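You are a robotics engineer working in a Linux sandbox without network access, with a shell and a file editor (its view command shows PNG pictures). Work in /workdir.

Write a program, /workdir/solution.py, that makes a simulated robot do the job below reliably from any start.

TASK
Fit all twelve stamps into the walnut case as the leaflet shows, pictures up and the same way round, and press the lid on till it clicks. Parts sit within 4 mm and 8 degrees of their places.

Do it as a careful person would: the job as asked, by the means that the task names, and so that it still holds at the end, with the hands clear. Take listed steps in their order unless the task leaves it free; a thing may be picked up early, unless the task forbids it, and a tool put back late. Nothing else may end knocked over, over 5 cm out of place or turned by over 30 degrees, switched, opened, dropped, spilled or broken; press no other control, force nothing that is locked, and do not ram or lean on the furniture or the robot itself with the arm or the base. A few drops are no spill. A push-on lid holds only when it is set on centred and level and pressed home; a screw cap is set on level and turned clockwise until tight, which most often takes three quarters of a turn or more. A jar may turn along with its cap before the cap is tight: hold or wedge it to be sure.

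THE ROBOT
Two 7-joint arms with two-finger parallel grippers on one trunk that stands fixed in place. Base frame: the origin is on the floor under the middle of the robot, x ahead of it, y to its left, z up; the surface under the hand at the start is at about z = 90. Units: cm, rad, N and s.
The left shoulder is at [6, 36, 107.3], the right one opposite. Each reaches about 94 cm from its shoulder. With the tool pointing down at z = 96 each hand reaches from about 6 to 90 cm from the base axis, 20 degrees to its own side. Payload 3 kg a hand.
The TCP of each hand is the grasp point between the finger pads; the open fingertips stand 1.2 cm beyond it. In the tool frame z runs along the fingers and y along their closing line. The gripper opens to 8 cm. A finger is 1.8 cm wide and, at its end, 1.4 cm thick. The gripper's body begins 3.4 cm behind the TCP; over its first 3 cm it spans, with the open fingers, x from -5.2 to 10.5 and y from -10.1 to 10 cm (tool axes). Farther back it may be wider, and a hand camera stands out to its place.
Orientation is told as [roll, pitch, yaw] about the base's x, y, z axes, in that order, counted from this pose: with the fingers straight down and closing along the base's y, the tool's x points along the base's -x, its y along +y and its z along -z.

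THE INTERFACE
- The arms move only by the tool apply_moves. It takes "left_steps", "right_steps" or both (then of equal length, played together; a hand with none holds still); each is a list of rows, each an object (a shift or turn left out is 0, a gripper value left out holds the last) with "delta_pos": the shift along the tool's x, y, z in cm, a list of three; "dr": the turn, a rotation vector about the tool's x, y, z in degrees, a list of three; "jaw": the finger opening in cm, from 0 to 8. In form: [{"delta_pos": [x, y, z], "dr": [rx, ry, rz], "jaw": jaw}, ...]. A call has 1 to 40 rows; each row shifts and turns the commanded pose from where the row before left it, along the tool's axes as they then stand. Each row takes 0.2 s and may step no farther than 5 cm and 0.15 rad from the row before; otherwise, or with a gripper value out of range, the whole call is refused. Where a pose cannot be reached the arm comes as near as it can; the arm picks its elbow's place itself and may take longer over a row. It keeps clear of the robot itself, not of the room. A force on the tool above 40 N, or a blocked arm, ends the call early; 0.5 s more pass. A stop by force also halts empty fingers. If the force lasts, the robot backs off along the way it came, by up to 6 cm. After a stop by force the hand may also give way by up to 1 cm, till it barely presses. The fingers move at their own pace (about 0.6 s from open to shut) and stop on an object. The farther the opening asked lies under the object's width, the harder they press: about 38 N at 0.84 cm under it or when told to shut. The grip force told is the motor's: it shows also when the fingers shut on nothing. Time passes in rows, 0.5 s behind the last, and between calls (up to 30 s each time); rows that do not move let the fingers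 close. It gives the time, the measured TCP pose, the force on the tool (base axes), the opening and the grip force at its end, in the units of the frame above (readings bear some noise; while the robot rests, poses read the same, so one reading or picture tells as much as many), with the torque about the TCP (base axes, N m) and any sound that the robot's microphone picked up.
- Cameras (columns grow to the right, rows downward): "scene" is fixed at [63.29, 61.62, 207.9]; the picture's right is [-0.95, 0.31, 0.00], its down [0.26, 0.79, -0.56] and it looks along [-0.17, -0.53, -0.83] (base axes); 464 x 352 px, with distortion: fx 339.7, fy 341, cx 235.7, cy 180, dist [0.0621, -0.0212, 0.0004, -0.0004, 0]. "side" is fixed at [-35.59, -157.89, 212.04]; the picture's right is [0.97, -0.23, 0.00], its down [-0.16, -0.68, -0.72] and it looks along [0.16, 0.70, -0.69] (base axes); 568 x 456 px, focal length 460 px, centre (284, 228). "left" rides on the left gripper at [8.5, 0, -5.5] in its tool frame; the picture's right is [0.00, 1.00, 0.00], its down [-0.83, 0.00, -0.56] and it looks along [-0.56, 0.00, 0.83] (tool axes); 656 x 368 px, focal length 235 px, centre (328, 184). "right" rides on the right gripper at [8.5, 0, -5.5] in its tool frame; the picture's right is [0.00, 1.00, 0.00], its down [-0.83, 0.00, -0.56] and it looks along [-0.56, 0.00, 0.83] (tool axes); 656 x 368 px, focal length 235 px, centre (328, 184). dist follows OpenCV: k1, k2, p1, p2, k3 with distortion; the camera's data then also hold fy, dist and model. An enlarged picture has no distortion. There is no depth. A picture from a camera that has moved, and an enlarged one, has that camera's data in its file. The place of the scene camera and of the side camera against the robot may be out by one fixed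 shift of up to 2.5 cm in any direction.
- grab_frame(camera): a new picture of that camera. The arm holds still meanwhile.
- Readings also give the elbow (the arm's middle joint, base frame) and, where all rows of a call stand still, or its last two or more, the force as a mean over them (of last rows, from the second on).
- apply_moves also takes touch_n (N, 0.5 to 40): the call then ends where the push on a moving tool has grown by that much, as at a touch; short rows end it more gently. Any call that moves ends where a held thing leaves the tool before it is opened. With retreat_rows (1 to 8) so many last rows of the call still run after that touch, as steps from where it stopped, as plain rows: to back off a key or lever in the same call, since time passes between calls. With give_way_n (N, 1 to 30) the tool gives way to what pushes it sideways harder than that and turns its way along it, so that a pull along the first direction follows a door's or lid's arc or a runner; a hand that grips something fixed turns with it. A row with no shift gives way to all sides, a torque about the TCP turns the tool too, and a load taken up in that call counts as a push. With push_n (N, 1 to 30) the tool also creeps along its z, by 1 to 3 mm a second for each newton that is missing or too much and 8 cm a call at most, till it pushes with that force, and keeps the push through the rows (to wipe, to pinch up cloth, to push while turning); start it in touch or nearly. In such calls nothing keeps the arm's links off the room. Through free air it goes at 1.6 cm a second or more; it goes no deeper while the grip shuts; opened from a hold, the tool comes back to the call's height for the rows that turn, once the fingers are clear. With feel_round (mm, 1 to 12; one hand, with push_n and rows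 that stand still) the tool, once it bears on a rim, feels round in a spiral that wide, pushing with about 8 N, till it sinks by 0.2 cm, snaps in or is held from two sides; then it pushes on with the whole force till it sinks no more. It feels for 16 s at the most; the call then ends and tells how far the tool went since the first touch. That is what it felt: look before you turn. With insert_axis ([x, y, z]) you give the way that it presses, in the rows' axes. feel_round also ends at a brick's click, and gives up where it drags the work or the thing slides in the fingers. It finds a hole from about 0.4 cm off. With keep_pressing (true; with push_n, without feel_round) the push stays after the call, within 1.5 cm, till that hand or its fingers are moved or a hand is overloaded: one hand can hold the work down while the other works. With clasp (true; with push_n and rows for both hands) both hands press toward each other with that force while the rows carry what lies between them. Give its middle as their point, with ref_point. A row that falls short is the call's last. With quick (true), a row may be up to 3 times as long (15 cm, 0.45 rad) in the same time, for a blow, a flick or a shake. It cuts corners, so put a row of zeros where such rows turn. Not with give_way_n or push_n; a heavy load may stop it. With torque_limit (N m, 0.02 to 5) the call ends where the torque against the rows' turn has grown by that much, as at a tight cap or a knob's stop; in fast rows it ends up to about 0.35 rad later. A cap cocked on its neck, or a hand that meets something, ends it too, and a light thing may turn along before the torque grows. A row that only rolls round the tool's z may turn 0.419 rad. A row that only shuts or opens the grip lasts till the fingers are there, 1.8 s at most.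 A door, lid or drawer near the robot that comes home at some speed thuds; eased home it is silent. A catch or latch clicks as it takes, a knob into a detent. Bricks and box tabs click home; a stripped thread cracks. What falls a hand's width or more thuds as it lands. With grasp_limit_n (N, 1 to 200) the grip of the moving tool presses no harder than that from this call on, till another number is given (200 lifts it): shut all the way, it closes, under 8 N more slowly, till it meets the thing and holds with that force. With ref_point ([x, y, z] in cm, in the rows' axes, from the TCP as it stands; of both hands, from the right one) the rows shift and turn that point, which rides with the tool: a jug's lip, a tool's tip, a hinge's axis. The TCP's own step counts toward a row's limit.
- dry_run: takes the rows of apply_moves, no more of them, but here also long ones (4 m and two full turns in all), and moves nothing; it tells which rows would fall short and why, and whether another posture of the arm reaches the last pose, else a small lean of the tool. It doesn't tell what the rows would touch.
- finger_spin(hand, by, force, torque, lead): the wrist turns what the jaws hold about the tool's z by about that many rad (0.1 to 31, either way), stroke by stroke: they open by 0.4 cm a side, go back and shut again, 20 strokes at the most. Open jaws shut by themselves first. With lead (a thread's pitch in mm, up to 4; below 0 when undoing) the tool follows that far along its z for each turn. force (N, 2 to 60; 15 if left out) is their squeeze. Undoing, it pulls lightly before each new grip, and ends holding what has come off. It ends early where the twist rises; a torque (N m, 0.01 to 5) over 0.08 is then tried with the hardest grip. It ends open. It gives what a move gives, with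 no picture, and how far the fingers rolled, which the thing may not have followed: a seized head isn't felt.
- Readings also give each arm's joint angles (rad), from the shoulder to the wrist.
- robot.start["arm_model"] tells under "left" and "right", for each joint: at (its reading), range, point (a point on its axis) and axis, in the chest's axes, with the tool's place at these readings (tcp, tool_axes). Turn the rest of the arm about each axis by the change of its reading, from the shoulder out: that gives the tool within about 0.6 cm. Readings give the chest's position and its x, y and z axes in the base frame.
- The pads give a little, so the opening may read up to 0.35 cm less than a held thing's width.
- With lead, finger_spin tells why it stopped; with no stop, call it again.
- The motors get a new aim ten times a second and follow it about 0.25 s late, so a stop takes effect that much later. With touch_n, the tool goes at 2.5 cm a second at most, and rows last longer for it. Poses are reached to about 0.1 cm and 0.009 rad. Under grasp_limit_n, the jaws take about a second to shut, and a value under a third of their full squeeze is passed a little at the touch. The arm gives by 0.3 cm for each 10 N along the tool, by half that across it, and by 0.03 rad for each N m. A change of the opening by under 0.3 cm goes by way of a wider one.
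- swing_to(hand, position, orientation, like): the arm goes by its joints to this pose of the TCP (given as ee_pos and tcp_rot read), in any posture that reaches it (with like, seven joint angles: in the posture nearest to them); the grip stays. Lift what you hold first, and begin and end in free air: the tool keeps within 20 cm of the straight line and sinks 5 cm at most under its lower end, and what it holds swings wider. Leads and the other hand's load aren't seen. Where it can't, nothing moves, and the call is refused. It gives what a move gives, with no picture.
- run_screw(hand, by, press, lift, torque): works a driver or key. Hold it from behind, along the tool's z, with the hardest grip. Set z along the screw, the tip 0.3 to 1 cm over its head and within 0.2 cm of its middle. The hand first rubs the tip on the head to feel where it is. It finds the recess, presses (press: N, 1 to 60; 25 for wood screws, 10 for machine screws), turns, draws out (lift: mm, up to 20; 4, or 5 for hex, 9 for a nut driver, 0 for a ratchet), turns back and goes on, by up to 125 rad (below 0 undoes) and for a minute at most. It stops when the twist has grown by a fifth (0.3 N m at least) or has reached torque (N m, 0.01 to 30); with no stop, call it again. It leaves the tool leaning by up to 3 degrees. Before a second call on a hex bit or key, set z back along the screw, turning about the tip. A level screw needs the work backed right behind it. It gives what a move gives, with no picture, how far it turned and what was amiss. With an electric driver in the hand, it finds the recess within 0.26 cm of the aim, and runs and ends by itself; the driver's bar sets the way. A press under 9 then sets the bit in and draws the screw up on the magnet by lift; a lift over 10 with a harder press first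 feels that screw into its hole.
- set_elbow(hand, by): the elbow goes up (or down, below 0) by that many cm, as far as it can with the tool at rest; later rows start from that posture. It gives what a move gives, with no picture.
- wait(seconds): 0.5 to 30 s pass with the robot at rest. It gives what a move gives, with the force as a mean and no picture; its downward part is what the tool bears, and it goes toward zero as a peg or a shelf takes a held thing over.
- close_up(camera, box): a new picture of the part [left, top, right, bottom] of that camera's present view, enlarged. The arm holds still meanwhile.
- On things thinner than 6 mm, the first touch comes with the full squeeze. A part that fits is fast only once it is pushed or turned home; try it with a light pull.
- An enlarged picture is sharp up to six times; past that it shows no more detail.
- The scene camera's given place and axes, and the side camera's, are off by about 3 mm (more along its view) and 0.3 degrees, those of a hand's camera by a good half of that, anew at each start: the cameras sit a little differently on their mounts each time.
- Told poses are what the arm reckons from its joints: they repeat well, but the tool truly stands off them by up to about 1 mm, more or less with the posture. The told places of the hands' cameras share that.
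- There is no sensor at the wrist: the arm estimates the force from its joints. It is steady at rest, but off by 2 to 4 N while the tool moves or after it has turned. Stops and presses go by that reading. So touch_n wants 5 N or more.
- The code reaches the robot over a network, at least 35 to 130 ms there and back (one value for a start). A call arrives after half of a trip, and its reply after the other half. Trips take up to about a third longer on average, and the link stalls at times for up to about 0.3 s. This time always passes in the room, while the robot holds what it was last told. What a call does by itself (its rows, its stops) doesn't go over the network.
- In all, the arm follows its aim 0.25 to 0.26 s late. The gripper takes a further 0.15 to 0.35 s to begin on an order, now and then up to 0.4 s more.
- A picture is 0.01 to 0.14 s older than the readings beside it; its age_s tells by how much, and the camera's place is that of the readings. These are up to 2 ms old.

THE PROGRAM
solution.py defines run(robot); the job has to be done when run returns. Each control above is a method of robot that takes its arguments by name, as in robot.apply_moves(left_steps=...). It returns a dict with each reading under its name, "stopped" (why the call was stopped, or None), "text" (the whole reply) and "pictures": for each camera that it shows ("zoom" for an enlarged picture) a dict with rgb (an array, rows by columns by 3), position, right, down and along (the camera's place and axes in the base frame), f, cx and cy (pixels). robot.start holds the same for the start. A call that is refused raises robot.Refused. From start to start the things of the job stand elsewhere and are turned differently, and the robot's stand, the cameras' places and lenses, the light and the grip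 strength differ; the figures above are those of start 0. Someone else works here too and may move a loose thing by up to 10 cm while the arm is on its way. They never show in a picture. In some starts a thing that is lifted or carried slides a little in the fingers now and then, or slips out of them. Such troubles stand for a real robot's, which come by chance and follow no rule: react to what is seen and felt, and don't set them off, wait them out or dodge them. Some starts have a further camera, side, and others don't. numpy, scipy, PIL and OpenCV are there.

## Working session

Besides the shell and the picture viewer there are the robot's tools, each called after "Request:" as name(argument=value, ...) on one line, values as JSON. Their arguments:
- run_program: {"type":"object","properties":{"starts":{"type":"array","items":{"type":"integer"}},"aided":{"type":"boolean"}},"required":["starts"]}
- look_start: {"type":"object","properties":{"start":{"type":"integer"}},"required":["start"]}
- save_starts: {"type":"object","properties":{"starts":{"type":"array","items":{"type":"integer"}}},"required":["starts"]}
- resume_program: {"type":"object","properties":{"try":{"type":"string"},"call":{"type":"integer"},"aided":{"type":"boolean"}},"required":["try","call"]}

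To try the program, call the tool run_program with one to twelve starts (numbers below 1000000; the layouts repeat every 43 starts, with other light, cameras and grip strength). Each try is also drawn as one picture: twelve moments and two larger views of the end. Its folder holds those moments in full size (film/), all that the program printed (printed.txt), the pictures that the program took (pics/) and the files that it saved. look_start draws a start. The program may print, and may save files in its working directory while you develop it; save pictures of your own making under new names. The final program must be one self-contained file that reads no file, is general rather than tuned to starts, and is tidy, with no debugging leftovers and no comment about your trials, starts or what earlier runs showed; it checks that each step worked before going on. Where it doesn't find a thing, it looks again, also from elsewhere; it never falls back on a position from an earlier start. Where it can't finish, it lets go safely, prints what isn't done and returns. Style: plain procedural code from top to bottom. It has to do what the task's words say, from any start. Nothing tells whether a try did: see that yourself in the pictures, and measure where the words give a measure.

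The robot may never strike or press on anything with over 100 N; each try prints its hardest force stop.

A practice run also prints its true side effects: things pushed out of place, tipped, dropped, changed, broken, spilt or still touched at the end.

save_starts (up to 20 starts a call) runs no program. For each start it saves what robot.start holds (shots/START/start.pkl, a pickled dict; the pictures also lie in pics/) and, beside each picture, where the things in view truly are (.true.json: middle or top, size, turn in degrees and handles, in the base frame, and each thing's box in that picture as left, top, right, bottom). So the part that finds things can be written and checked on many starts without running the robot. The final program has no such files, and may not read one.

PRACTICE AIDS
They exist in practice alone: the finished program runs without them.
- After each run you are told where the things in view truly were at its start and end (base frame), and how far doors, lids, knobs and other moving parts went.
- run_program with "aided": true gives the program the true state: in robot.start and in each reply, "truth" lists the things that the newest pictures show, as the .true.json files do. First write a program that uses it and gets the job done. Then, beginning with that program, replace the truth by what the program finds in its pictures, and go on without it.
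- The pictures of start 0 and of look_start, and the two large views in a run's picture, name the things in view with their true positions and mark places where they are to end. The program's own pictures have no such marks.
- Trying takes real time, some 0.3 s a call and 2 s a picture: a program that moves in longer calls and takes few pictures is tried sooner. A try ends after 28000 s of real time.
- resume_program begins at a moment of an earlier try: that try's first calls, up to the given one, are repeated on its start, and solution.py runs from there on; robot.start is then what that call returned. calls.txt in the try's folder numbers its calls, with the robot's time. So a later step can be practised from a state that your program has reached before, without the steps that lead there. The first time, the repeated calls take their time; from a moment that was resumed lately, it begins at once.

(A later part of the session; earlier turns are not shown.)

```bash
cd /workdir/dev; cat src/30_vision.py src/40_motion.py
```

```text
# ---------------------------------------------------------------- measuring in pictures

def tone(rgb):
    """Colours on a log scale, where a shadow only adds a constant."""
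    return np.log(np.asarray(rgb, np.float32) + 8)


def make_view(picture, mount, opening):
    """A hand camera's picture with the camera's and the hand's pose."""
    axes = np.c_[picture["right"], picture["down"], picture["along"]]
    told = make_pose(picture["position"], Rotation.from_matrix(axes).as_matrix())
    hand = told @ inverse(CAMERA_MOUNT)
    return {"rgb": np.asarray(picture["rgb"], np.float32), "camera": hand @ mount, "hand": hand,
            "f": picture["f"], "centre": np.array([picture["cx"], picture["cy"]]) - 0.5,
            "blinds": finger_boxes(hand, opening, 0.12)}


def project(view, points):
    local = carry(inverse(view["camera"]), points)
    return view["centre"] + view["f"] * local[..., :2] / np.maximum(local[..., 2:], 0.5)


def in_frame(view, pixels, border=3):
    return ((pixels > border) & (pixels < np.array(view["rgb"].shape[1::-1]) - 1 - border)).all(-1)


def in_sight(view, points, boxes=()):
    return in_frame(view, project(view, points)) & ~hidden(view["camera"][:3, 3], points, [*view["blinds"], *boxes])


def sample(image, pixels):
    return cv2.remap(image, pixels.astype(np.float32), None, cv2.INTER_LINEAR, borderMode=cv2.BORDER_REPLICATE)


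def facing_edges(view, model, pose):
    edges = model["edges"]
    to_eye = carry(inverse(pose), view["camera"][:3, 3]) - edges[:, :1]
    return edges[((edges[:, 3:5] * to_eye).sum(2) > 0).all(1)]


def visible_edges(view, model, pose, boxes):
    """The edges of a model that show, with their pixels, their normals in the picture and the pixels to a cm."""
    edges = facing_edges(view, model, pose)
    points = carry(pose, edges[:, 0])
    keep = in_sight(view, points, [*boxes, *carry_boxes(pose, model["solids"])])
    edges, points = edges[keep], points[keep]
    pixels = project(view, points)
    along, across = [project(view, points + 0.05 * edges[:, k] @ pose[:3, :3].T) - pixels for k in (1, 2)]
    normal = unit(along)[:, ::-1] * (1, -1)
    normal *= np.sign((normal * across).sum(1, keepdims=True))
    return edges, pixels, normal, view["f"] / carry(inverse(view["camera"]), points)[:, 2]


def likeness(change, edges):
    """How well changes of tone, a row of them for each edge, agree with the change across that edge."""
    expected = tone(edges[:, 6:]) - tone(edges[:, 5:6])
    agreement = (change * unit(expected)).sum(2)
    stray = np.linalg.norm(change - agreement[..., None] * unit(expected), axis=2)
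    outline = (edges[:, 6:] == COLOURS["anything"]).all(2)
    return np.where(outline, np.tanh(np.linalg.norm(change, axis=2)),
                    (agreement - 0.7 * stray) / np.linalg.norm(expected, axis=2))


def match_edges(view, model, pose, reach, boxes):
    """Seek each visible edge of the model up to `reach` to either side of where the pose puts it.

    Gives the number of edges that aren't hidden or lost in glare and, for those found, rows of the model's
    point, the picture's normal, the found pixel, the pixels to a cm and the way in which glare spreads over it.
    """
    edges, pixels, normal, zoom = visible_edges(view, model, pose, boxes)
    if len(edges) < 4:
        return 0, np.zeros((0, 9))
    span = np.maximum(reach * zoom, 1.6)
    steps = np.arange(-np.ceil(span.max()) - 5, np.ceil(span.max()) + 5.1, 0.5)
    line = pixels[:, None] + steps[:, None] * normal[:, None]
    profile = sum(sample(view["rgb"], line + k * normal[:, None, ::-1] * (1, -1)) for k in (-0.8, 0, 0.8)) / 3

    # The likeliest place is where the colour changes in the way that the model says.
    shades = tone(profile)
    score = likeness(np.roll(shades, -3, 1) - np.roll(shades, 3, 1), edges)
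    score *= np.where(abs(steps) <= span[:, None], 1 - 0.3 * (steps / span[:, None]) ** 2, 0)
    best = steps[score.argmax(1)]

    # The exact place is the middle of the slope there.
    behind, ahead = [profile[np.arange(len(edges)), (score.argmax(1) + k) % len(steps)] for k in (-4, 4)]
    contrast = (profile * unit(ahead - behind)[:, None]).sum(2)
    slope = np.maximum(np.gradient(contrast, axis=1), 0) ** 2 + 1e-9
    for _ in range(4):
        weight = slope * np.exp(-0.5 * ((steps - best[:, None]) / 1.1) ** 2)
        best = (weight * steps).sum(1) / weight.sum(1)
    found, lost = score.max(1) > 0.16, profile[:, abs(steps) < 3].min((1, 2)) > 215
    glare = (unit(ahead - behind) ** 2 * (1.0 * (behind > 247) - (ahead > 247))).sum(1)
    return (found | ~lost).sum(), np.c_[edges[:, 0], normal, pixels + best[:, None] * normal, zoom, glare][found]


def edge_misfits(view, matches, pose):
    """How far found edges lie from the model's (cm), and how a nudge of the pose changes that."""
    to_camera = inverse(view["camera"]) @ pose
    local = carry(to_camera, matches[:, :3])
    normal, ray = matches[:, 3:5], local[:, :2] / local[:, 2:]
    misfit = ((matches[:, 5:7] - view["centre"] - view["f"] * ray) * normal).sum(1) / matches[:, 7]
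    pull = np.c_[normal, -(normal * ray).sum(1)] @ to_camera[:3, :3]
    return misfit, np.c_[pull, np.cross(matches[:, :3], pull)]


def fit(views, model, guess, doubt, reach=0.3, boxes=()):
    """Refine a pose by the model's edges. `doubt` is how unsure the guess is, along and about its axes.

    How far glare spreads is fitted along with it. Gives the pose, the share of visible edges that
    agree, and the share that is visible.
    """
    pose, bloom, prior = guess, 0.0, np.diag(1 / np.square([*doubt, 0.5]))
    reaches = [r for r in (1.0, 0.6, 0.4, 0.25, 0.15) if r < reach]
    for reach in [reach, *reaches, 0.09, 0.06]:
        counts, matches = zip(*[match_edges(view, model, pose, reach, boxes) for view in views])
        zoom, glare = np.vstack(matches)[:, 7:].T
        noise, seen = 0.012 + 0.3 / zoom, counts[0] / (len(facing_edges(views[0], model, pose)) + 1)
        if len(noise) < 12:
            return {"pose": guess, "match": 0.0, "seen": seen}
        for slack in reach * np.array([0.6, 0.4, 0.25, 0.15]):
            misfit, pull = map(np.concatenate, zip(*[edge_misfits(v, m, pose) for v, m in zip(views, matches)]))
            misfit, pull = misfit - bloom * glare / zoom, np.c_[pull, glare / zoom]
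            weight = 1 / (1 + (misfit / np.maximum(slack, 2 * noise)) ** 2) ** 2 / (1.5 * noise) ** 2
            back = inverse(pose) @ guess
            back = np.r_[back[:3, 3], Rotation.from_matrix(back[:3, :3]).as_rotvec(), -bloom]
            step = np.linalg.solve(pull.T @ (pull * weight[:, None]) + prior, pull.T @ (weight * misfit) + prior @ back)
            pose, bloom = pose @ nudge(step[:6]), bloom + step[6]
    return {"pose": pose, "match": (abs(misfit) < 2.2 * noise).sum() / sum(counts), "seen": seen}


def likely_poses(view, model, guess, spread, boxes):
    """The poses within `spread` of a guess at which the picture is most like the model's edges."""
    parts = visible_edges(view, model, guess, boxes)
    edges, _, normal, zoom = [part[::len(part) // 120 + 1] for part in parts]
    if len(edges) < 12:
        return []
    marks = np.arange(-spread, spread + 0.01, 0.1)
    changes = grid(marks, marks, [0], [0], [0], np.arange(-2, 3) * 0.12 / abs(edges[:, 0]).max())
    points = edges[:, :1] + changes[:, :3] + np.cross(changes[:, 3:], edges[:, :1])
    pixels, shades = project(view, carry(guess, points)), tone(view["rgb"])
    step = (normal * np.maximum(0.07 * zoom, 1.2)[:, None])[:, None]
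    score = likeness(sample(shades, pixels + step) - sample(shades, pixels - step), edges)
    score = np.clip(score, 0, 0.5).mean(0).reshape(len(marks), len(marks), -1)
    peaks = score * (score == ndimage.maximum_filter(score, (3, 3, 9)))
    return [guess @ nudge(change) for change in changes[np.argsort(-peaks.ravel())[:3]]]


def best_fit(view, model, guess, doubt, spread, boxes=()):
    """The fit from a guess or, unless that is near perfect, the best one within `spread` of it."""
    fits = [fit([view], model, guess, doubt, 0.25, boxes)]
    if fits[0]["match"] < 0.88:
        fits += [fit([view], model, pose, doubt, 0.15, boxes)
                 for pose in likely_poses(view, model, guess, spread, boxes)]
    return max(fits, key=lambda found: found["match"] - 0.05 * np.linalg.norm((found["pose"] - guess)[:3, 3]))


def looks(rgb, pitch, white, by_stripes):
    """A top view in terms that light and shadow change little: its tint plus its detail.

    To find a thing by its stripes, changes of tint count for more and the tint itself for less.
    """
    tint_changes, tint_itself, grain = (3, 0.3, 0.2) if by_stripes else (0, 1.3, 0.14)
    shades = tone(rgb) - tone(white)
    grey = shades.mean(2, keepdims=True)
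    tint = shades - grey
    detail = grey + tint_changes * tint
    detail -= cv2.GaussianBlur(detail, (0, 0), (0.4 if by_stripes else 0.6) / pitch)
    detail /= np.sqrt(cv2.GaussianBlur((detail ** 2).sum(2), (0, 0), 0.6 / pitch) + grain ** 2)[..., None]
    return detail + tint_itself * tint / np.sqrt((tint ** 2).sum(2, keepdims=True) + 0.3 ** 2)


def search(view, template, middle, reach, slope=np.eye(4), lift=0.0):
    """The poses within `reach` of a place at which a template matches best, with their scores.

    The thing lies level on the counter unless a turn is given as its `slope`, or a `lift`.
    """
    pitch, centre = template["pitch"], np.array([*middle[:2], COUNTER_Z + template["face_z"] + lift])
    ray = unit(centre - view["camera"][:3, 3])
    if ray @ slope[:3, 2] > -0.4:
        return []
    axes = slope[:2, :2] - np.outer(ray[:2] / ray[2], slope[2, :2])
    radius = int(np.linalg.norm(template["half"]) * np.linalg.norm(axes, 2) / pitch) + 1
    size = fft.next_fast_len(2 * (int(reach / pitch) + radius), True)
    marks = (np.arange(size) - size / 2) * pitch
    points = centre + grid(marks, marks, [0]).reshape(size, size, 3)
    top_view = sample(view["rgb"], project(view, points))
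    image = looks(top_view, pitch, LAMPLIGHT, template["by_stripes"]).transpose(2, 0, 1)
    spectra = fft.rfft2(np.vstack([image, (image ** 2).sum(0, keepdims=True)]))
    marks = np.arange(radius, -radius - 1, -1) * pitch
    offsets = grid(marks, marks).reshape(len(marks), len(marks), 2) @ np.linalg.inv(axes).T
    scores = []
    for yaw in template["yaws"]:
        local = offsets @ level_pose(0, yaw)[:2, :2]
        mask = (abs(local) < template["half"]).all(2)
        face = sample(template["looks"], (local + template["half"] + 2) * 10 - 0.5).transpose(2, 0, 1) * mask
        products = spectra * fft.rfft2(np.vstack([face, mask[None]]), (size, size))
        shared, whole = fft.irfft2([products[:3].sum(0), products[3]], (size, size))[:, 2 * radius:, 2 * radius:]
        scores.append(2 * shared / (whole + (face ** 2).sum()))
    best, yaws = np.max(scores, 0), template["yaws"][np.argmax(scores, 0)]
    points = points[radius:-radius, radius:-radius]
    peaks = (best == ndimage.maximum_filter(best, 5)) & in_frame(view, project(view, points))
    return [(best[i, j], shifted(slope @ level_pose(0, yaws[i, j]), points[i, j]) @ template["origin"])
            for i, j in np.argwhere(peaks)[np.argsort(-best[peaks])[:3]]]

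# ---------------------------------------------------------------- moving the hands

def hand_pose(position, yaw, lean, roll=0.0):
    """A lean over 0 raises the hand's camera and points the fingers toward the camera's side."""
    return make_pose(position, Rotation.from_euler("xyz", [roll, lean, yaw]).as_matrix() @ FINGERS_DOWN)


def hand_angles(hand, pose):
    """A hand's yaw, lean and roll, with the yaw counted within the turn of its wrist."""
    roll, lean, yaw = Rotation.from_matrix(pose[:3, :3] @ FINGERS_DOWN).as_euler("xyz")
    middle = easy_yaw(hand, pose)
    return np.array([middle + wrap(yaw - middle), lean, roll])


def easy_yaw(hand, pose):
    """The yaw at which the last joint stands in the middle of its range."""
    out = pose[:3, 3] - HAND_LENGTH * pose[:3, 2] - SHOULDER * (1, SIDE[hand], 1)
    return np.arctan2(out[1], out[0]) - SIDE[hand] * np.pi / 4


def way_between(hand, start, goal, step):
    a, b = [np.r_[pose[:3, 3], hand_angles(hand, pose)] for pose in (start, goal)]
    count = int(max(np.linalg.norm((b - a)[:3]) / step, np.linalg.norm((b - a)[3:]) / 0.135)) + 1
    return [hand_pose(row[:3], *row[3:]) for row in np.linspace(a, b, count + 1)[1:]]


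def told_pose(job, hand):
    roll, lean, yaw = job.reading[hand + "_tcp_rot"]
    return hand_pose(job.reading[hand + "_ee_pos"], yaw, lean, roll)


def move(job, hand, goals, step=4.0, jaw=None, **options):
    """Take a hand through some poses. Tells whether it got there without a stop."""
    poses = [job.aim[hand]]
    for goal in goals:
        if not np.allclose(goal, poses[-1]):
            poses += way_between(hand, poses[-1], goal, step)
    rows = []
    for before, after in zip(poses, poses[1:] + poses[-1:]):
        change = inverse(before) @ after
        rows.append({"delta_pos": change[:3, 3].tolist(),
                     "dr": Rotation.from_matrix(change[:3, :3]).as_rotvec(degrees=True).tolist()})
    if jaw is not None:
        rows[0]["jaw"] = float(jaw)
    for first in range(0, len(rows), 40):
        job.reading = job.robot.apply_moves(**{hand + "_steps": rows[first:first + 40]}, **options)
        aim, told = poses[:first + 41][-1], told_pose(job, hand)
        miss = max(np.linalg.norm((told - aim)[:3, 3]), 12 * turn_of(inverse(aim) @ told))
        job.aim[hand] = told if job.reading["stopped"] or miss > 0.22 else aim
        if miss > 0.22: print("  MISS", six(inverse(aim) @ told), [l for l in job.reading["text"].split("\n") if "reach" in l or "row" in l])  # DEV
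        if job.reading["stopped"] or miss > 0.7:
            return False
    return True


def take_view(job, hand, points=None):
    """A picture from a hand's camera, enlarged on some points if they are given."""
    if points is None:
        picture = job.robot.grab_frame(camera=hand)["pictures"][hand]
    else:
        lens = job.robot.start["pictures"][hand]
        whole = {"camera": told_pose(job, hand) @ job.mount[hand], "f": lens["f"], "centre": (lens["cx"], lens["cy"])}
        pixels, size = project(whole, points), np.array(lens["rgb"].shape[1::-1])
        low = np.clip(pixels.min(0), 0, size - 60)
        high = np.clip(pixels.max(0), low + 60, size)
        picture = job.robot.close_up(camera=hand, box=[int(v) for v in (*low, *high)])["pictures"]["zoom"]
    return make_view(picture, job.mount[hand], job.reading[hand + "_grip_width"])


def measure_mount(picture):
    """Where a hand's camera sits on its mount, from where it sees the open fingertips."""
    view = dict(make_view(picture, CAMERA_MOUNT, 8), camera=np.eye(4), blinds=[])
    found = fit([view], fingertip_model(), np.eye(4), [1, 1, 1, 1e-4, 1e-4, 1e-4], 0.6)
    return CAMERA_MOUNT @ inverse(found["pose"]) if found["match"] > 0.5 else CAMERA_MOUNT


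def spare_reach(hand, pose):
    """How much farther the arm could stretch at a pose; below 0 also where the wrist can't turn so far."""
    out = (pose[:3, 3] - SHOULDER * (1, SIDE[hand], 1)) @ pose[:3, :3] - (0, 0, HAND_LENGTH)
    stretch = np.hypot(out[2], np.linalg.norm(out[:2]) - WRIST_OFFSET)
    twist = abs(hand_angles(hand, pose)[0] - easy_yaw(hand, pose))
    return min(ARM_LENGTH - stretch, 12 * (3.0 - twist))


def within_reach(hand, pose, spare):
    inward = unit((SHOULDER * (1, SIDE[hand], 1) - pose[:3, 3]) * (1, 1, 0))
    return shifted(pose, inward * 1.2 * max(spare - spare_reach(hand, pose), 0))


def obstacles(job, without=()):
    poses = job.poses | {name: job.poses["case"] @ pose for name, pose in job.packed.items()}
    return [box for name, pose in poses.items() if name not in without for box in carry_boxes(pose, shape_of(name))]


def route(job, hand, goal):
    """A way up, across and down to a pose that keeps the hand and its load clear of all known things."""
    start, body, least_z = job.aim[hand], hand_boxes(np.eye(4), 8), CARRY_Z + 7
    if job.held:
        body += carry_boxes(job.in_hand, shape_of(job.held))
        least_z = CARRY_Z + start[2, 3] - lowest(carry_boxes(start, body))
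    things, routes = obstacles(job, [job.held]), []
    for rise, farthest in grid([0, 3, 8], [200, 82, 72]):
        z = max(least_z, min(start[2, 3], goal[2, 3])) + rise
        above = [raised(pose, max(z - pose[2, 3], 0)) for pose in (start, goal)]
        drawn_back = [shifted(pose, (farthest - pose[0, 3], 0, 0)) for pose in above if pose[0, 3] > farthest]
        stations = [above[0], *drawn_back, above[1]]
        across = [within_reach(hand, pose, 1) for a, b in zip(stations, stations[1:])
                  for pose in way_between(hand, a, b, 3)]
        room = min(clearance(carry_boxes(pose, body), things) for pose in across)
        routes.append((room, [within_reach(hand, above[0], 0.2), *across, goal]))
        if room > 0.6:
            break
    return max(routes, key=lambda entry: entry[0])[1]


def is_wound(job, hand):
    """Whether the joints that turn an arm about its length have drifted toward their ends."""
    return (abs(np.array(job.reading[hand + "_joint angles"][:5:2])) > (1.7, 1.7, 2.3)).any()


def unwind(job, hand):
    """Bring an arm back to a plain posture, high over the counter."""
    yaw = hand_angles(hand, job.aim[hand])[0]
    move(job, hand, route(job, hand, hand_pose((68, 30 * SIDE[hand], 112), yaw, 0.1)))
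    if job.reading["stopped"]:
        return
    try:
        job.reading = job.robot.swing_to(hand=hand, position=job.reading[hand + "_ee_pos"],
                                         orientation=job.reading[hand + "_tcp_rot"], like=PLAIN_POSTURE)
    except job.robot.Refused as e: print("  REFUSED", e); return  # DEV
    except job.robot.Refused:
        return
    print("  UNWOUND", job.reading[hand + "_joint angles"])  # DEV
    job.aim[hand] = told_pose(job, hand)


def travel(job, hand, goal, jaw=None):
    """Take a hand to a pose by a clear route, after the other hand has made room. Tells whether it got there."""
    if job.at_work != hand:
        park(job)
    job.at_work = hand
    arrived = move(job, hand, route(job, hand, goal), jaw=jaw)
    if not job.reading["stopped"] and is_wound(job, hand):
        unwind(job, hand)
        arrived = False
    return arrived or not job.reading["stopped"] and move(job, hand, route(job, hand, goal))


def park(job):
    hand = job.at_work
    travel(job, hand, hand_pose((54, 68 * SIDE[hand], 109), -2.0 * SIDE[hand], 0.1))


def set_jaw(job, hand, opening, **options):
    job.reading = job.robot.apply_moves(**{hand + "_steps": [{"jaw": float(opening)}]}, **options)
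    return job.reading[hand + "_grip_width"]


def look_at(job, point, distance, preferred=None):
    """Bring a camera over a point: the preferred hand's, or the one at work, if it can. Gives that hand, or None."""
    options = []
    for hand in SIDE:
        now = hand_angles(hand, job.aim[hand])[0]
        for yaw, more_lean in grid(now + np.arange(12) * np.pi / 6, [0, 0.2]):
            pose = hand_pose(0, yaw, CAMERA_DOWN + more_lean)
            pose = shifted(pose, point - carry(pose @ CAMERA_MOUNT, (0, -0.1 * distance, distance)))
            if spare_reach(hand, pose) > 2 and clearance(hand_boxes(pose, 8), obstacles(job)) > 2:
                cost = (abs(hand_angles(hand, pose)[0] - now) + 2 * abs(wrap(yaw - np.pi)) + 20 * more_lean
                        + 3 * (hand != job.at_work) - 30 * (hand == preferred))
                options.append((cost, hand, pose))
    for _, hand, pose in sorted(options, key=lambda option: option[0])[:3]:
        if travel(job, hand, pose, jaw=8):
            return hand
    return None
```

```bash
cd /workdir/dev; cat src/50_find.py src/60_carry.py
```

```text
# ---------------------------------------------------------------- finding the things

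def is_sure(found, least=0.6):
    return found["match"] > least and found["seen"] > 0.2


def corners_of(name, pose, margin):
    half = (stamp_half(name) if name in LEAFLET else CASE_HALF) + margin
    return carry(pose, np.c_[rectangle(half), np.zeros(4)])


def loose_things(job, place, reach):
    """The stamps outside their seats, and the lid, within `reach` of a place, the nearest first."""
    distances = {name: np.linalg.norm(pose[:2, 3] - place[:2]) for name, pose in job.poses.items()}
    return [name for name in sorted(distances, key=distances.get)
            if distances[name] < reach and name not in ("case", "leaflet")]


def shows_rubber(view, name, pose):
    """A stamp's red underside bears the same picture as its top, but there the bar is red too."""
    if name not in LEAFLET:
        return False
    bar = carry(pose, grid([-0.4, 0, 0.4], [0.2 - stamp_half(name)[1]], [0]))
    red, green, _ = sample(view["rgb"], project(view, bar[None]))[0].mean(0)
    return red > 1.55 * green


def spot(job, hand, view, names, middle, reach):
    """Search a picture for things that lie on the counter and confirm each in an enlarged one.

    Gives the names that are still missing.
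    """
    hints = [(score, name, pose) for name in names
             for score, pose in search(view, job.models[name]["template"], middle, reach)]
    missing = list(names)
    for score, name, pose in best_hints(hints):
        least_score, least_match = (0.4, 0.72) if name in LEAFLET else (0.55, 0.6)
        if name not in missing or score < least_score or not in_sight(view, corners_of(name, pose, -0.3)).all():
            continue
        others = obstacles(job, missing)
        if clearance(carry_boxes(pose, shape_of(name)), others) < -0.45:
            continue
        if name in LEAFLET and score + fit([view], job.models[name], pose, LYING)["match"] < 1.05:
            continue
        close = take_view(job, hand, corners_of(name, pose, 1.5))
        found = best_fit(close, job.models[name], pose, LYING, 1.0, others)
        print("  spot", name, round(score, 2), pose[:2, 3], found["match"], found["seen"])  # DEV
        free = fit([close], job.models[name], found["pose"], ASKEW, 0.25, others)
        if abs(free["pose"][2, 3] - pose[2, 3]) > 0.3 or free["match"] > found["match"] + 0.04: print("     FREE", round(free["match"], 2), six(inverse(found["pose"]) @ free["pose"]), truth(name, found["pose"]))  # DEV
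        lies_flat = abs(found["pose"][2, 3] - pose[2, 3]) < 0.4 and tilt_of(found["pose"]) < 0.03
        if is_sure(found, least_match) and (not lies_flat or shows_rubber(close, name, found["pose"])): print("     NOT FLAT OR RUBBER", six(inverse(pose) @ found["pose"]))  # DEV
        if is_sure(found, least_match) and lies_flat and not shows_rubber(close, name, found["pose"]):
            job.poses[name], job.tumbled[name] = found["pose"], False
            missing.remove(name)
    return missing


def middle_of(name, pose):
    return (pose @ shape_of(name)[0][0])[:3, 3]


def surroundings(name, place):
    return place + grid([-1, 1], [-1, 1], [0]) * (np.linalg.norm(shape_of(name)[0][1]) + 1.5)


def best_hints(hints, count=None):
    return sorted(hints, key=lambda hint: -hint[0])[:count]


def likely_places(view, name, templates, middle):
    places = []
    for _, pose in best_hints([hint for template in templates for hint in search(view, template, middle, 14)], 12):
        place = middle_of(name, pose)
        if in_sight(view, place[None])[0] and all(np.linalg.norm((place - other)[:2]) > 2.5 for other in places):
            places.append(place)
    return places[:4]


def fallen_fits(job, view, close, name, templates, place):
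    """Fits of a thing near a place, with any face up, level or tilted, on the counter or on top of others."""
    tilt, fits = 0.5 if name in LEAFLET else 0.25, []
    slopes = [nudge([0, 0, 0, tilt * np.cos(way), tilt * np.sin(way), 0]) for way in np.arange(6) * np.pi / 3]
    for template in templates:
        hints = [hint for slope in [np.eye(4), *slopes] for lift in (0.2, 2.6)
                 for hint in search(view, template, place, 2.2, slope, lift)[:1]]
        tumbled = template is not templates[0]
        model = job.blocks[name] if tumbled else job.models[name]
        for score, pose in best_hints([hint for hint in hints if hint[0] > 0.38], 3):
            found = best_fit(close, model, pose, FALLEN, 0.4)
            if is_sure(found, 0.5) and (tumbled or not shows_rubber(close, name, found["pose"])):
                fits.append(found | {"model": model, "tumbled": tumbled, "score": score})
    return fits


def spot_fallen(job, hand, view, name, middle, others):
    """Search a picture for a thing that has fallen, and measure it from two places. Tells whether it was found."""
    templates = job.blocks[name]["templates"] if name in LEAFLET else [job.models[name]["template"]]
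    leads, finds = [], []
    for place in likely_places(view, name, templates, middle):
        close = take_view(job, hand, surroundings(name, place))
        fits = fallen_fits(job, view, close, name, templates, place)
        leads += [(place, close, fits)] if fits else []
    aside = job.aim[hand][:3, :2] @ (-4, 6) * (1, 1, 0) + UP
    if not leads or not travel(job, hand, within_reach(hand, shifted(job.aim[hand], aside), 1)):
        return False
    for place, close, fits in leads:
        views = [close, take_view(job, hand, surroundings(name, place))]
        for found in fits:
            found |= fit(views, found["model"], found["pose"], FALLEN, 0.4)
            if found["match"] > 0.5: print("    lead", name, "B" if found["tumbled"] else "P", round(found["score"], 2), round(found["match"], 2), round(clearance(carry_boxes(found["pose"], shape_of(name)), [COUNTER, *others]), 2), round(np.degrees(tilt_of(found["pose"]))), truth(name, found["pose"]))  # DEV
            if (is_sure(found, 0.62 if found["tumbled"] else 0.78)
                    and abs(clearance(carry_boxes(found["pose"], shape_of(name)), [COUNTER, *others])) < 0.8):
                finds.append(found)
    if finds:
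        found = max(finds, key=lambda found: found["match"] + found["score"])
        print("  FALLEN", name, found["tumbled"], round(found["match"], 2), found["pose"][:3, 3], round(np.degrees(tilt_of(found["pose"]))), truth(name, found["pose"]))  # DEV
        job.poses[name], job.tumbled[name] = found["pose"], found["tumbled"] or not is_upright(found["pose"])
    return bool(finds)


def survey(job, names):
    """Look along the counter, from one place after another, for the leaflet and the named things."""
    missing, leaflet_score = list(names), 0.6
    for x, lean, offset in ((62, 0.84, 0), (74, 0.6, 10), (56, 0.84, -8)):
        for hand, y in (("left", 4), ("left", 26), ("right", -18), ("right", -42)):
            y += offset
            pose = hand_pose(0, np.pi + 0.008 * (y - np.clip(y, -25, 25)), lean)
            if not travel(job, hand, shifted(pose, (x, y, 125) - carry(pose, CAMERA_MOUNT[:3, 3])), jaw=8):
                continue
            view = take_view(job, hand)
            for score, pose in search(view, job.models["leaflet"]["template"], (88, max(y, -18)), 16)[:1]:
                print("  leaflet", score, pose[:2, 3])  # DEV
                if score > leaflet_score:
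                    leaflet_score, job.poses["leaflet"] = score, pose
            missing = spot(job, hand, view, missing, (76, y), 30)
            if not missing and "leaflet" in job.poses:
                return


def model_of(job, name):
    """A stamp that has tumbled off its rubber is measured by its block, and anything else by its print."""
    return job.blocks[name] if job.tumbled[name] else job.models[name]


def track(job, view, name):
    """Measure a loose thing anew where it was last seen. Tells whether it is still there."""
    pose = job.poses[name]
    lies_flat = tilt_of(pose) < 0.03 and lowest(carry_boxes(pose, shape_of(name))) < COUNTER_Z + 0.3
    found = best_fit(view, model_of(job, name), pose, LYING if lies_flat else ASKEW, 1.0, obstacles(job, [name]))
    print("  track", name, round(found["match"], 2), round(found["seen"], 2), (found["pose"] - job.poses[name])[:3, 3], "" if lies_flat else (round(np.degrees(tilt_of(found["pose"]))), truth(name, found["pose"])))  # DEV
    if is_sure(found):
        job.poses[name] = found["pose"]
    return is_sure(found)


def find_again(job, name):
    """Look for a thing that isn't where it was: round that place, and then ever farther from it."""
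    place = np.r_[job.poses.pop(name, job.aim[job.at_work])[:2, 3], COUNTER_Z + 2]
    others = sorted(grid([64, 81], np.arange(-60, 50, 20), [place[2]]), key=lambda at: np.linalg.norm(at - place))
    sights = [(place + (x, y, 0), place) for x, y in ((0, 0), (-5, 7), (-5, -7), (6, 0), (-11, 0))]
    for over, middle in sights + list(zip(others, others)):
        hand = look_at(job, over, 26)
        if not hand:
            continue
        view = take_view(job, hand)
        strayed = [other for other in loose_things(job, middle, 12) if not track(job, view, other)]
        missing = spot(job, hand, view, [name, *strayed], middle, 16)
        if name not in missing:
            return True
        if name != "case" and spot_fallen(job, hand, view, name, middle, obstacles(job, missing)):
            return True
    return False


def find_case(job):
    """Look for the case after it has moved: by a stamp in it, if it holds one."""
    packed, job.packed = job.packed, {}
    marker = next(iter(packed), "case")
    job.poses[marker] = job.poses.pop("case")
    if not find_again(job, marker):
        return False
    case = job.poses.pop(marker) @ inverse(packed.get(marker, np.eye(4)))
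    job.poses["case"], job.packed = level_pose((*case[:2, 3], COUNTER_Z), yaw_of(case)), packed
    return True


def filled_case_model(job):
    """The case together with the stamps that are in it."""
    edges, solids = [job.models["case"]["edges"]], list(job.models["case"]["solids"])
    for name, pose in job.packed.items():
        edges.append(carry_edges(pose, job.models[name]["edges"][::2]))
        solids += swollen(carry_boxes(raised(pose, -0.15), shape_of(name)), (0.2, 0.2, 0))
    return {"edges": np.vstack(edges), "solids": solids}


# ---------------------------------------------------------------- taking things up and setting them down

def tip_drop(lean):
    """How far the fingertips' lowest point is under the TCP."""
    return 1.25 * np.cos(lean) + 0.92 * abs(np.sin(lean))


def knob_grips():
    """The ways to hold the lid: a cost, the hand's pose in the lid's frame, and the width between the pads."""
    return [(3 * lean + abs(np.cos(yaw)), hand_pose((0, 0, tip_drop(lean) + 0.3), yaw, lean), 2 * KNOB_RADIUS)
            for lean, yaw in np.radians(grid([0, 10, 20, 30, 40, 48], np.arange(0, 360, 15)))]


def stamp_grips(name, pose, rough):
    """The same for a stamp that lies so. Rough grips, by any face and also askew, only serve to move it aside."""
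    grips, (middle, half) = [], shape_of(name)[0]
    turns = np.radians(grid([0] + rough * [15, -15, 30, -30, 40, -40], [20, 10, 30, 0, 40] + rough * [47, 54, -20],
                            [0] + rough * [10, -10]))
    for axes in Rotation.create_group("O").as_matrix():
        if pose[2, :3] @ axes[:, 2] < 0.4 or axes[2, 2] < 0.5 and is_upright(pose):
            continue
        length, width, height = 2 * half @ abs(axes)
        alongs = [0] + int(length > 3) * [length / 4, -length / 4] + rough * [length / 2 - 0.5, 0.5 - length / 2]
        for skew, lean, roll in turns:
            turn = nudge([0, 0, 0, roll, 0, 0]) @ hand_pose(0, skew, lean)
            span = (width + 1.84 * abs(np.sin(skew))) / np.cos(skew) + abs(roll)
            for along, depth in grid(alongs, [0.8, 0.5]):
                if span < 7 and abs(along) + abs(np.tan(skew)) * width / 2 < length / 2 - 0.3:
                    z = height / 2 + tip_drop(lean) - depth - abs(roll) * width / 2
                    grip = middle @ make_pose(0, axes) @ shifted(turn, (along, 0, z))
                    cost = (4 * abs(lean - 0.35) + 14 * (abs(skew) + abs(roll)) + 20 * (0.8 - depth) + abs(along)
                            + 4 * (abs(along) > length / 4) + 8 * abs((pose @ grip)[2, 1]))
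                    grips.append((cost, grip, span))
    return grips


def release_height(job, name, grip, width, target):
    """How far over its place a thing has to be let go for the fingers to stay clear of the rest."""
    others = [COUNTER, *obstacles(job, [name])]
    for height in (0.05, 0.15, 0.3, 0.45, 0.6, 0.75, 0.9, 1.0, 1.1):
        hand = raised(target, height) @ grip
        if clearance(hand_boxes(hand, width) + finger_boxes(hand, width + 0.7), others) > 0.08:
            return height
    return None


def resting_pose(job, name):
    pose = job.poses[name]
    return pose if tilt_of(pose) > 0.08 else levelled(pose)


def plan_grip(job, name, targets, rough=False):
    """The best hand and grip that take a thing from where it lies to one of some places, or None."""
    source, others, best = resting_pose(job, name), [COUNTER, *obstacles(job, [name])], None
    grips = knob_grips() if name == "lid" else stamp_grips(name, source, rough)
    for number, (own_cost, grip, width) in sorted(enumerate(grips), key=lambda entry: entry[1][0]):
        if best and own_cost > best.cost:
            break
        hands = [hand for hand in SIDE if spare_reach(hand, source @ grip) > 0.3]
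        if not hands or clearance(hand_boxes(source @ grip, width + 0.6), others) < 0.08:
            continue
        gap = next((gap for gap in (1.6, 1.0) if clearance(finger_boxes(source @ grip, width + gap), others) > 0.3), 0.6)
        for hand in hands:
            for rank, target in enumerate(targets):
                spare = min(spare_reach(hand, raised(pose @ grip, z)) for pose in (source, target) for z in (0, 5))
                yaws = [hand_angles(hand, pose)[0] for pose in (job.aim[hand], source @ grip, target @ grip)]
                cost = (own_cost + 0.3 * rank + 0.6 * max(4 - spare, 0) + 2 * (1.6 - gap)
                        + 0.4 * abs(np.diff(yaws)).sum() + 0.5 * (hand != job.at_work)
                        + 1.5 * job.tried_grips.count((name, hand, number)))
                if spare < 0.3 or best and cost > best.cost:
                    continue
                height = release_height(job, name, grip, width, target)
                if height is not None and not (best and cost + height > best.cost):
                    best = SimpleNamespace(cost=cost + height, hand=hand, number=number, grip=grip, width=width,
                                           opening=min(width + gap, 8), source=source, target=target)
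    return best


def measure_held(job, view):
    """Measure how the held thing sits in the fingers. Tells whether it is still there."""
    closing = abs(job.in_hand[1, :3])
    guess, model = view["hand"] @ job.in_hand, model_of(job, job.held)
    loose = best_fit(view, model, guess, np.r_[0.4, 0.4, 0.4, 0.01 + 0.1 * closing], 0.4)
    firm = fit([view], model, guess, np.r_[0.3, 0.3, 0.08, 0.004, 0.004, 0.02])
    slid = turn_of(inverse(guess) @ loose["pose"]) > 0.05 or loose["match"] > firm["match"] + 0.08
    found = loose if slid else firm
    print("  held", round(firm["match"], 2), round(firm["seen"], 2), six(inverse(guess) @ firm["pose"]), "loose", round(loose["match"], 2), six(inverse(guess) @ loose["pose"]))  # DEV
    if is_sure(found):
        job.in_hand = inverse(view["hand"]) @ found["pose"]
    return is_sure(found) and job.reading[job.at_work + "_grip_width"] > 1


def let_go(job, hand, opening):
    job.poses[job.held] = told_pose(job, hand) @ job.in_hand
    job.held = None
    set_jaw(job, hand, min(opening, 8))
    move(job, hand, [raised(job.aim[hand], 2.5)], step=1.3)


def squeezed(name, in_hand, width):
    """How a thing comes to sit between the pads: in their middle and, if the opening says so, flat against them."""
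    axis = abs(in_hand[1, :3]).argmax()
    if name in LEAFLET and width < 2 * shape_of(name)[0][1][axis] + 0.1:
        turn = np.cross(in_hand[:3, axis], (0, np.sign(in_hand[1, axis]), 0))
        in_hand = nudge([0, 0, 0, *unit(turn) * np.arcsin(np.linalg.norm(turn))]) @ in_hand
    gripped = in_hand @ shape_of(name)[-1][0]
    return shifted(in_hand, (0, -gripped[1, 3], 0))


def pick_up(job, name, plan):
    """Grip a thing as planned. Tells whether the hand holds it."""
    hand = plan.hand
    print(name, show(plan))  # DEV
    job.tried_grips.append((name, hand, plan.number))
    if not travel(job, hand, raised(plan.source @ plan.grip, 3.2), jaw=plan.opening):
        return False
    if not track(job, take_view(job, hand), name):
        return False
    grasp = resting_pose(job, name) @ plan.grip
    if move(job, hand, [raised(grasp, 2.2), grasp], step=1, touch_n=10):
        width = set_jaw(job, hand, 0)
        print("  grip", width, plan.width)  # DEV
        if 1.5 < width < plan.width + 0.25:
            job.held, job.in_hand = name, squeezed(name, inverse(told_pose(job, hand)) @ job.poses[name], width)
            return True
        set_jaw(job, hand, min(max(width + 1, plan.opening), 8))
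    move(job, hand, [raised(job.aim[hand], 3)])
    return False


def free_places(job, name, attitude):
    """Poses on the bare counter, among the other things and in easy reach: one place, at several turns."""
    others, radius = obstacles(job, [name]), np.linalg.norm(job.models[name]["template"]["half"])
    (near, right), (far, left) = job.area
    places, ample = grid(np.arange(near, far, 1.5), np.arange(right, left, 1.5), [COUNTER_Z]), 2.5
    if tilt_of(attitude) > 0.2:
        ample = 9
    rooms = [clearance([make_box(make_pose(place), (-radius, -radius, 0), (radius, radius, 3))], others)
             for place in places]
    merits = (10 * np.minimum(rooms, ample) - np.linalg.norm(places[:, :2] - (62, 0), axis=1)
              + 10 * np.minimum(places[:, 0] - near - radius + 3, 0))
    attitude = make_pose(0, attitude[:3, :3])
    attitude = raised(attitude, -lowest(carry_boxes(attitude, shape_of(name))))
    return [level_pose(places[merits.argmax()], turn * np.pi / 3) @ attitude for turn in (0, 1, -1, 2, -2, 3)]


def set_down(job, plan, targets):
    """Free the hand: put what it still holds at the first of some poses that it gets to, or else back."""
    hand, others = plan.hand, [COUNTER, *obstacles(job, [job.held])]
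    for target in [*targets, plan.source]:
        goal = target @ inverse(job.in_hand)
        if job.reading[hand + "_grip_width"] < 1:
            break
        if spare_reach(hand, goal) > 0 and clearance(hand_boxes(goal, plan.width + 1), others) > 0:
            if travel(job, hand, raised(goal, 4)):
                break
    if job.reading[hand + "_grip_width"] > 1:
        measure_held(job, take_view(job, hand))
        height = lowest(carry_boxes(job.aim[hand] @ job.in_hand, shape_of(job.held))) - COUNTER_Z
        move(job, hand, [raised(job.aim[hand], -height)], step=0.5, touch_n=8)
    let_go(job, hand, plan.width + 1)


def ways_to_lie(job, name):
    """How to set a thing down: upright; if it has tumbled, rolled so far that it tips on, or else as it lies."""
    if is_upright(job.poses[name]):
        return [levelled(job.poses["case"])]
    up, half, axes = job.poses[name][2, :3], stamp_half(name), np.eye(3)
    side = abs(up[:2]).argmax()
    rolls = [np.cross(axes[side], UP) * np.sign(up[side]) * 0.6 * np.arctan(2 * half[side] / STAMP_HEIGHT)]
    if up[2] < -0.7:
        rolls = [axes[axis] * roll for axis in np.argsort(-half) for roll in (1.92, -1.92)]
    return [nudge([0, 0, 0, *roll]) for roll in rolls] + [job.poses[name]]


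def shift_aside(job, name):
    """Move a thing to where it can be gripped from all sides; if it is hemmed in, move a neighbour."""
    for mover in loose_things(job, job.poses[name][:3, 3], 8):
        for attitude in ways_to_lie(job, mover):
            plan = plan_grip(job, mover, free_places(job, mover, attitude), rough=True)
            if not plan:
                continue
            print("ASIDE", round(np.degrees(tilt_of(attitude))))  # DEV
            if not pick_up(job, mover, plan):
                return find_again(job, mover)
            set_down(job, plan, [plan.target])
            stands = not job.tumbled[mover] and is_near(job.poses[mover], plan.target, 0.4)
            return stands or find_again(job, mover)
    return False


def fetch(job, name, targets):
    """Take up a thing in a grip that suits one of its targets. Gives the plan of that grip, or None."""
    for _ in range(8):
        plan = not job.tumbled[name] and plan_grip(job, name, targets)
        if plan and pick_up(job, name, plan):
            return plan
        if not (find_again(job, name) if plan else shift_aside(job, name)):
            break
    return None
```

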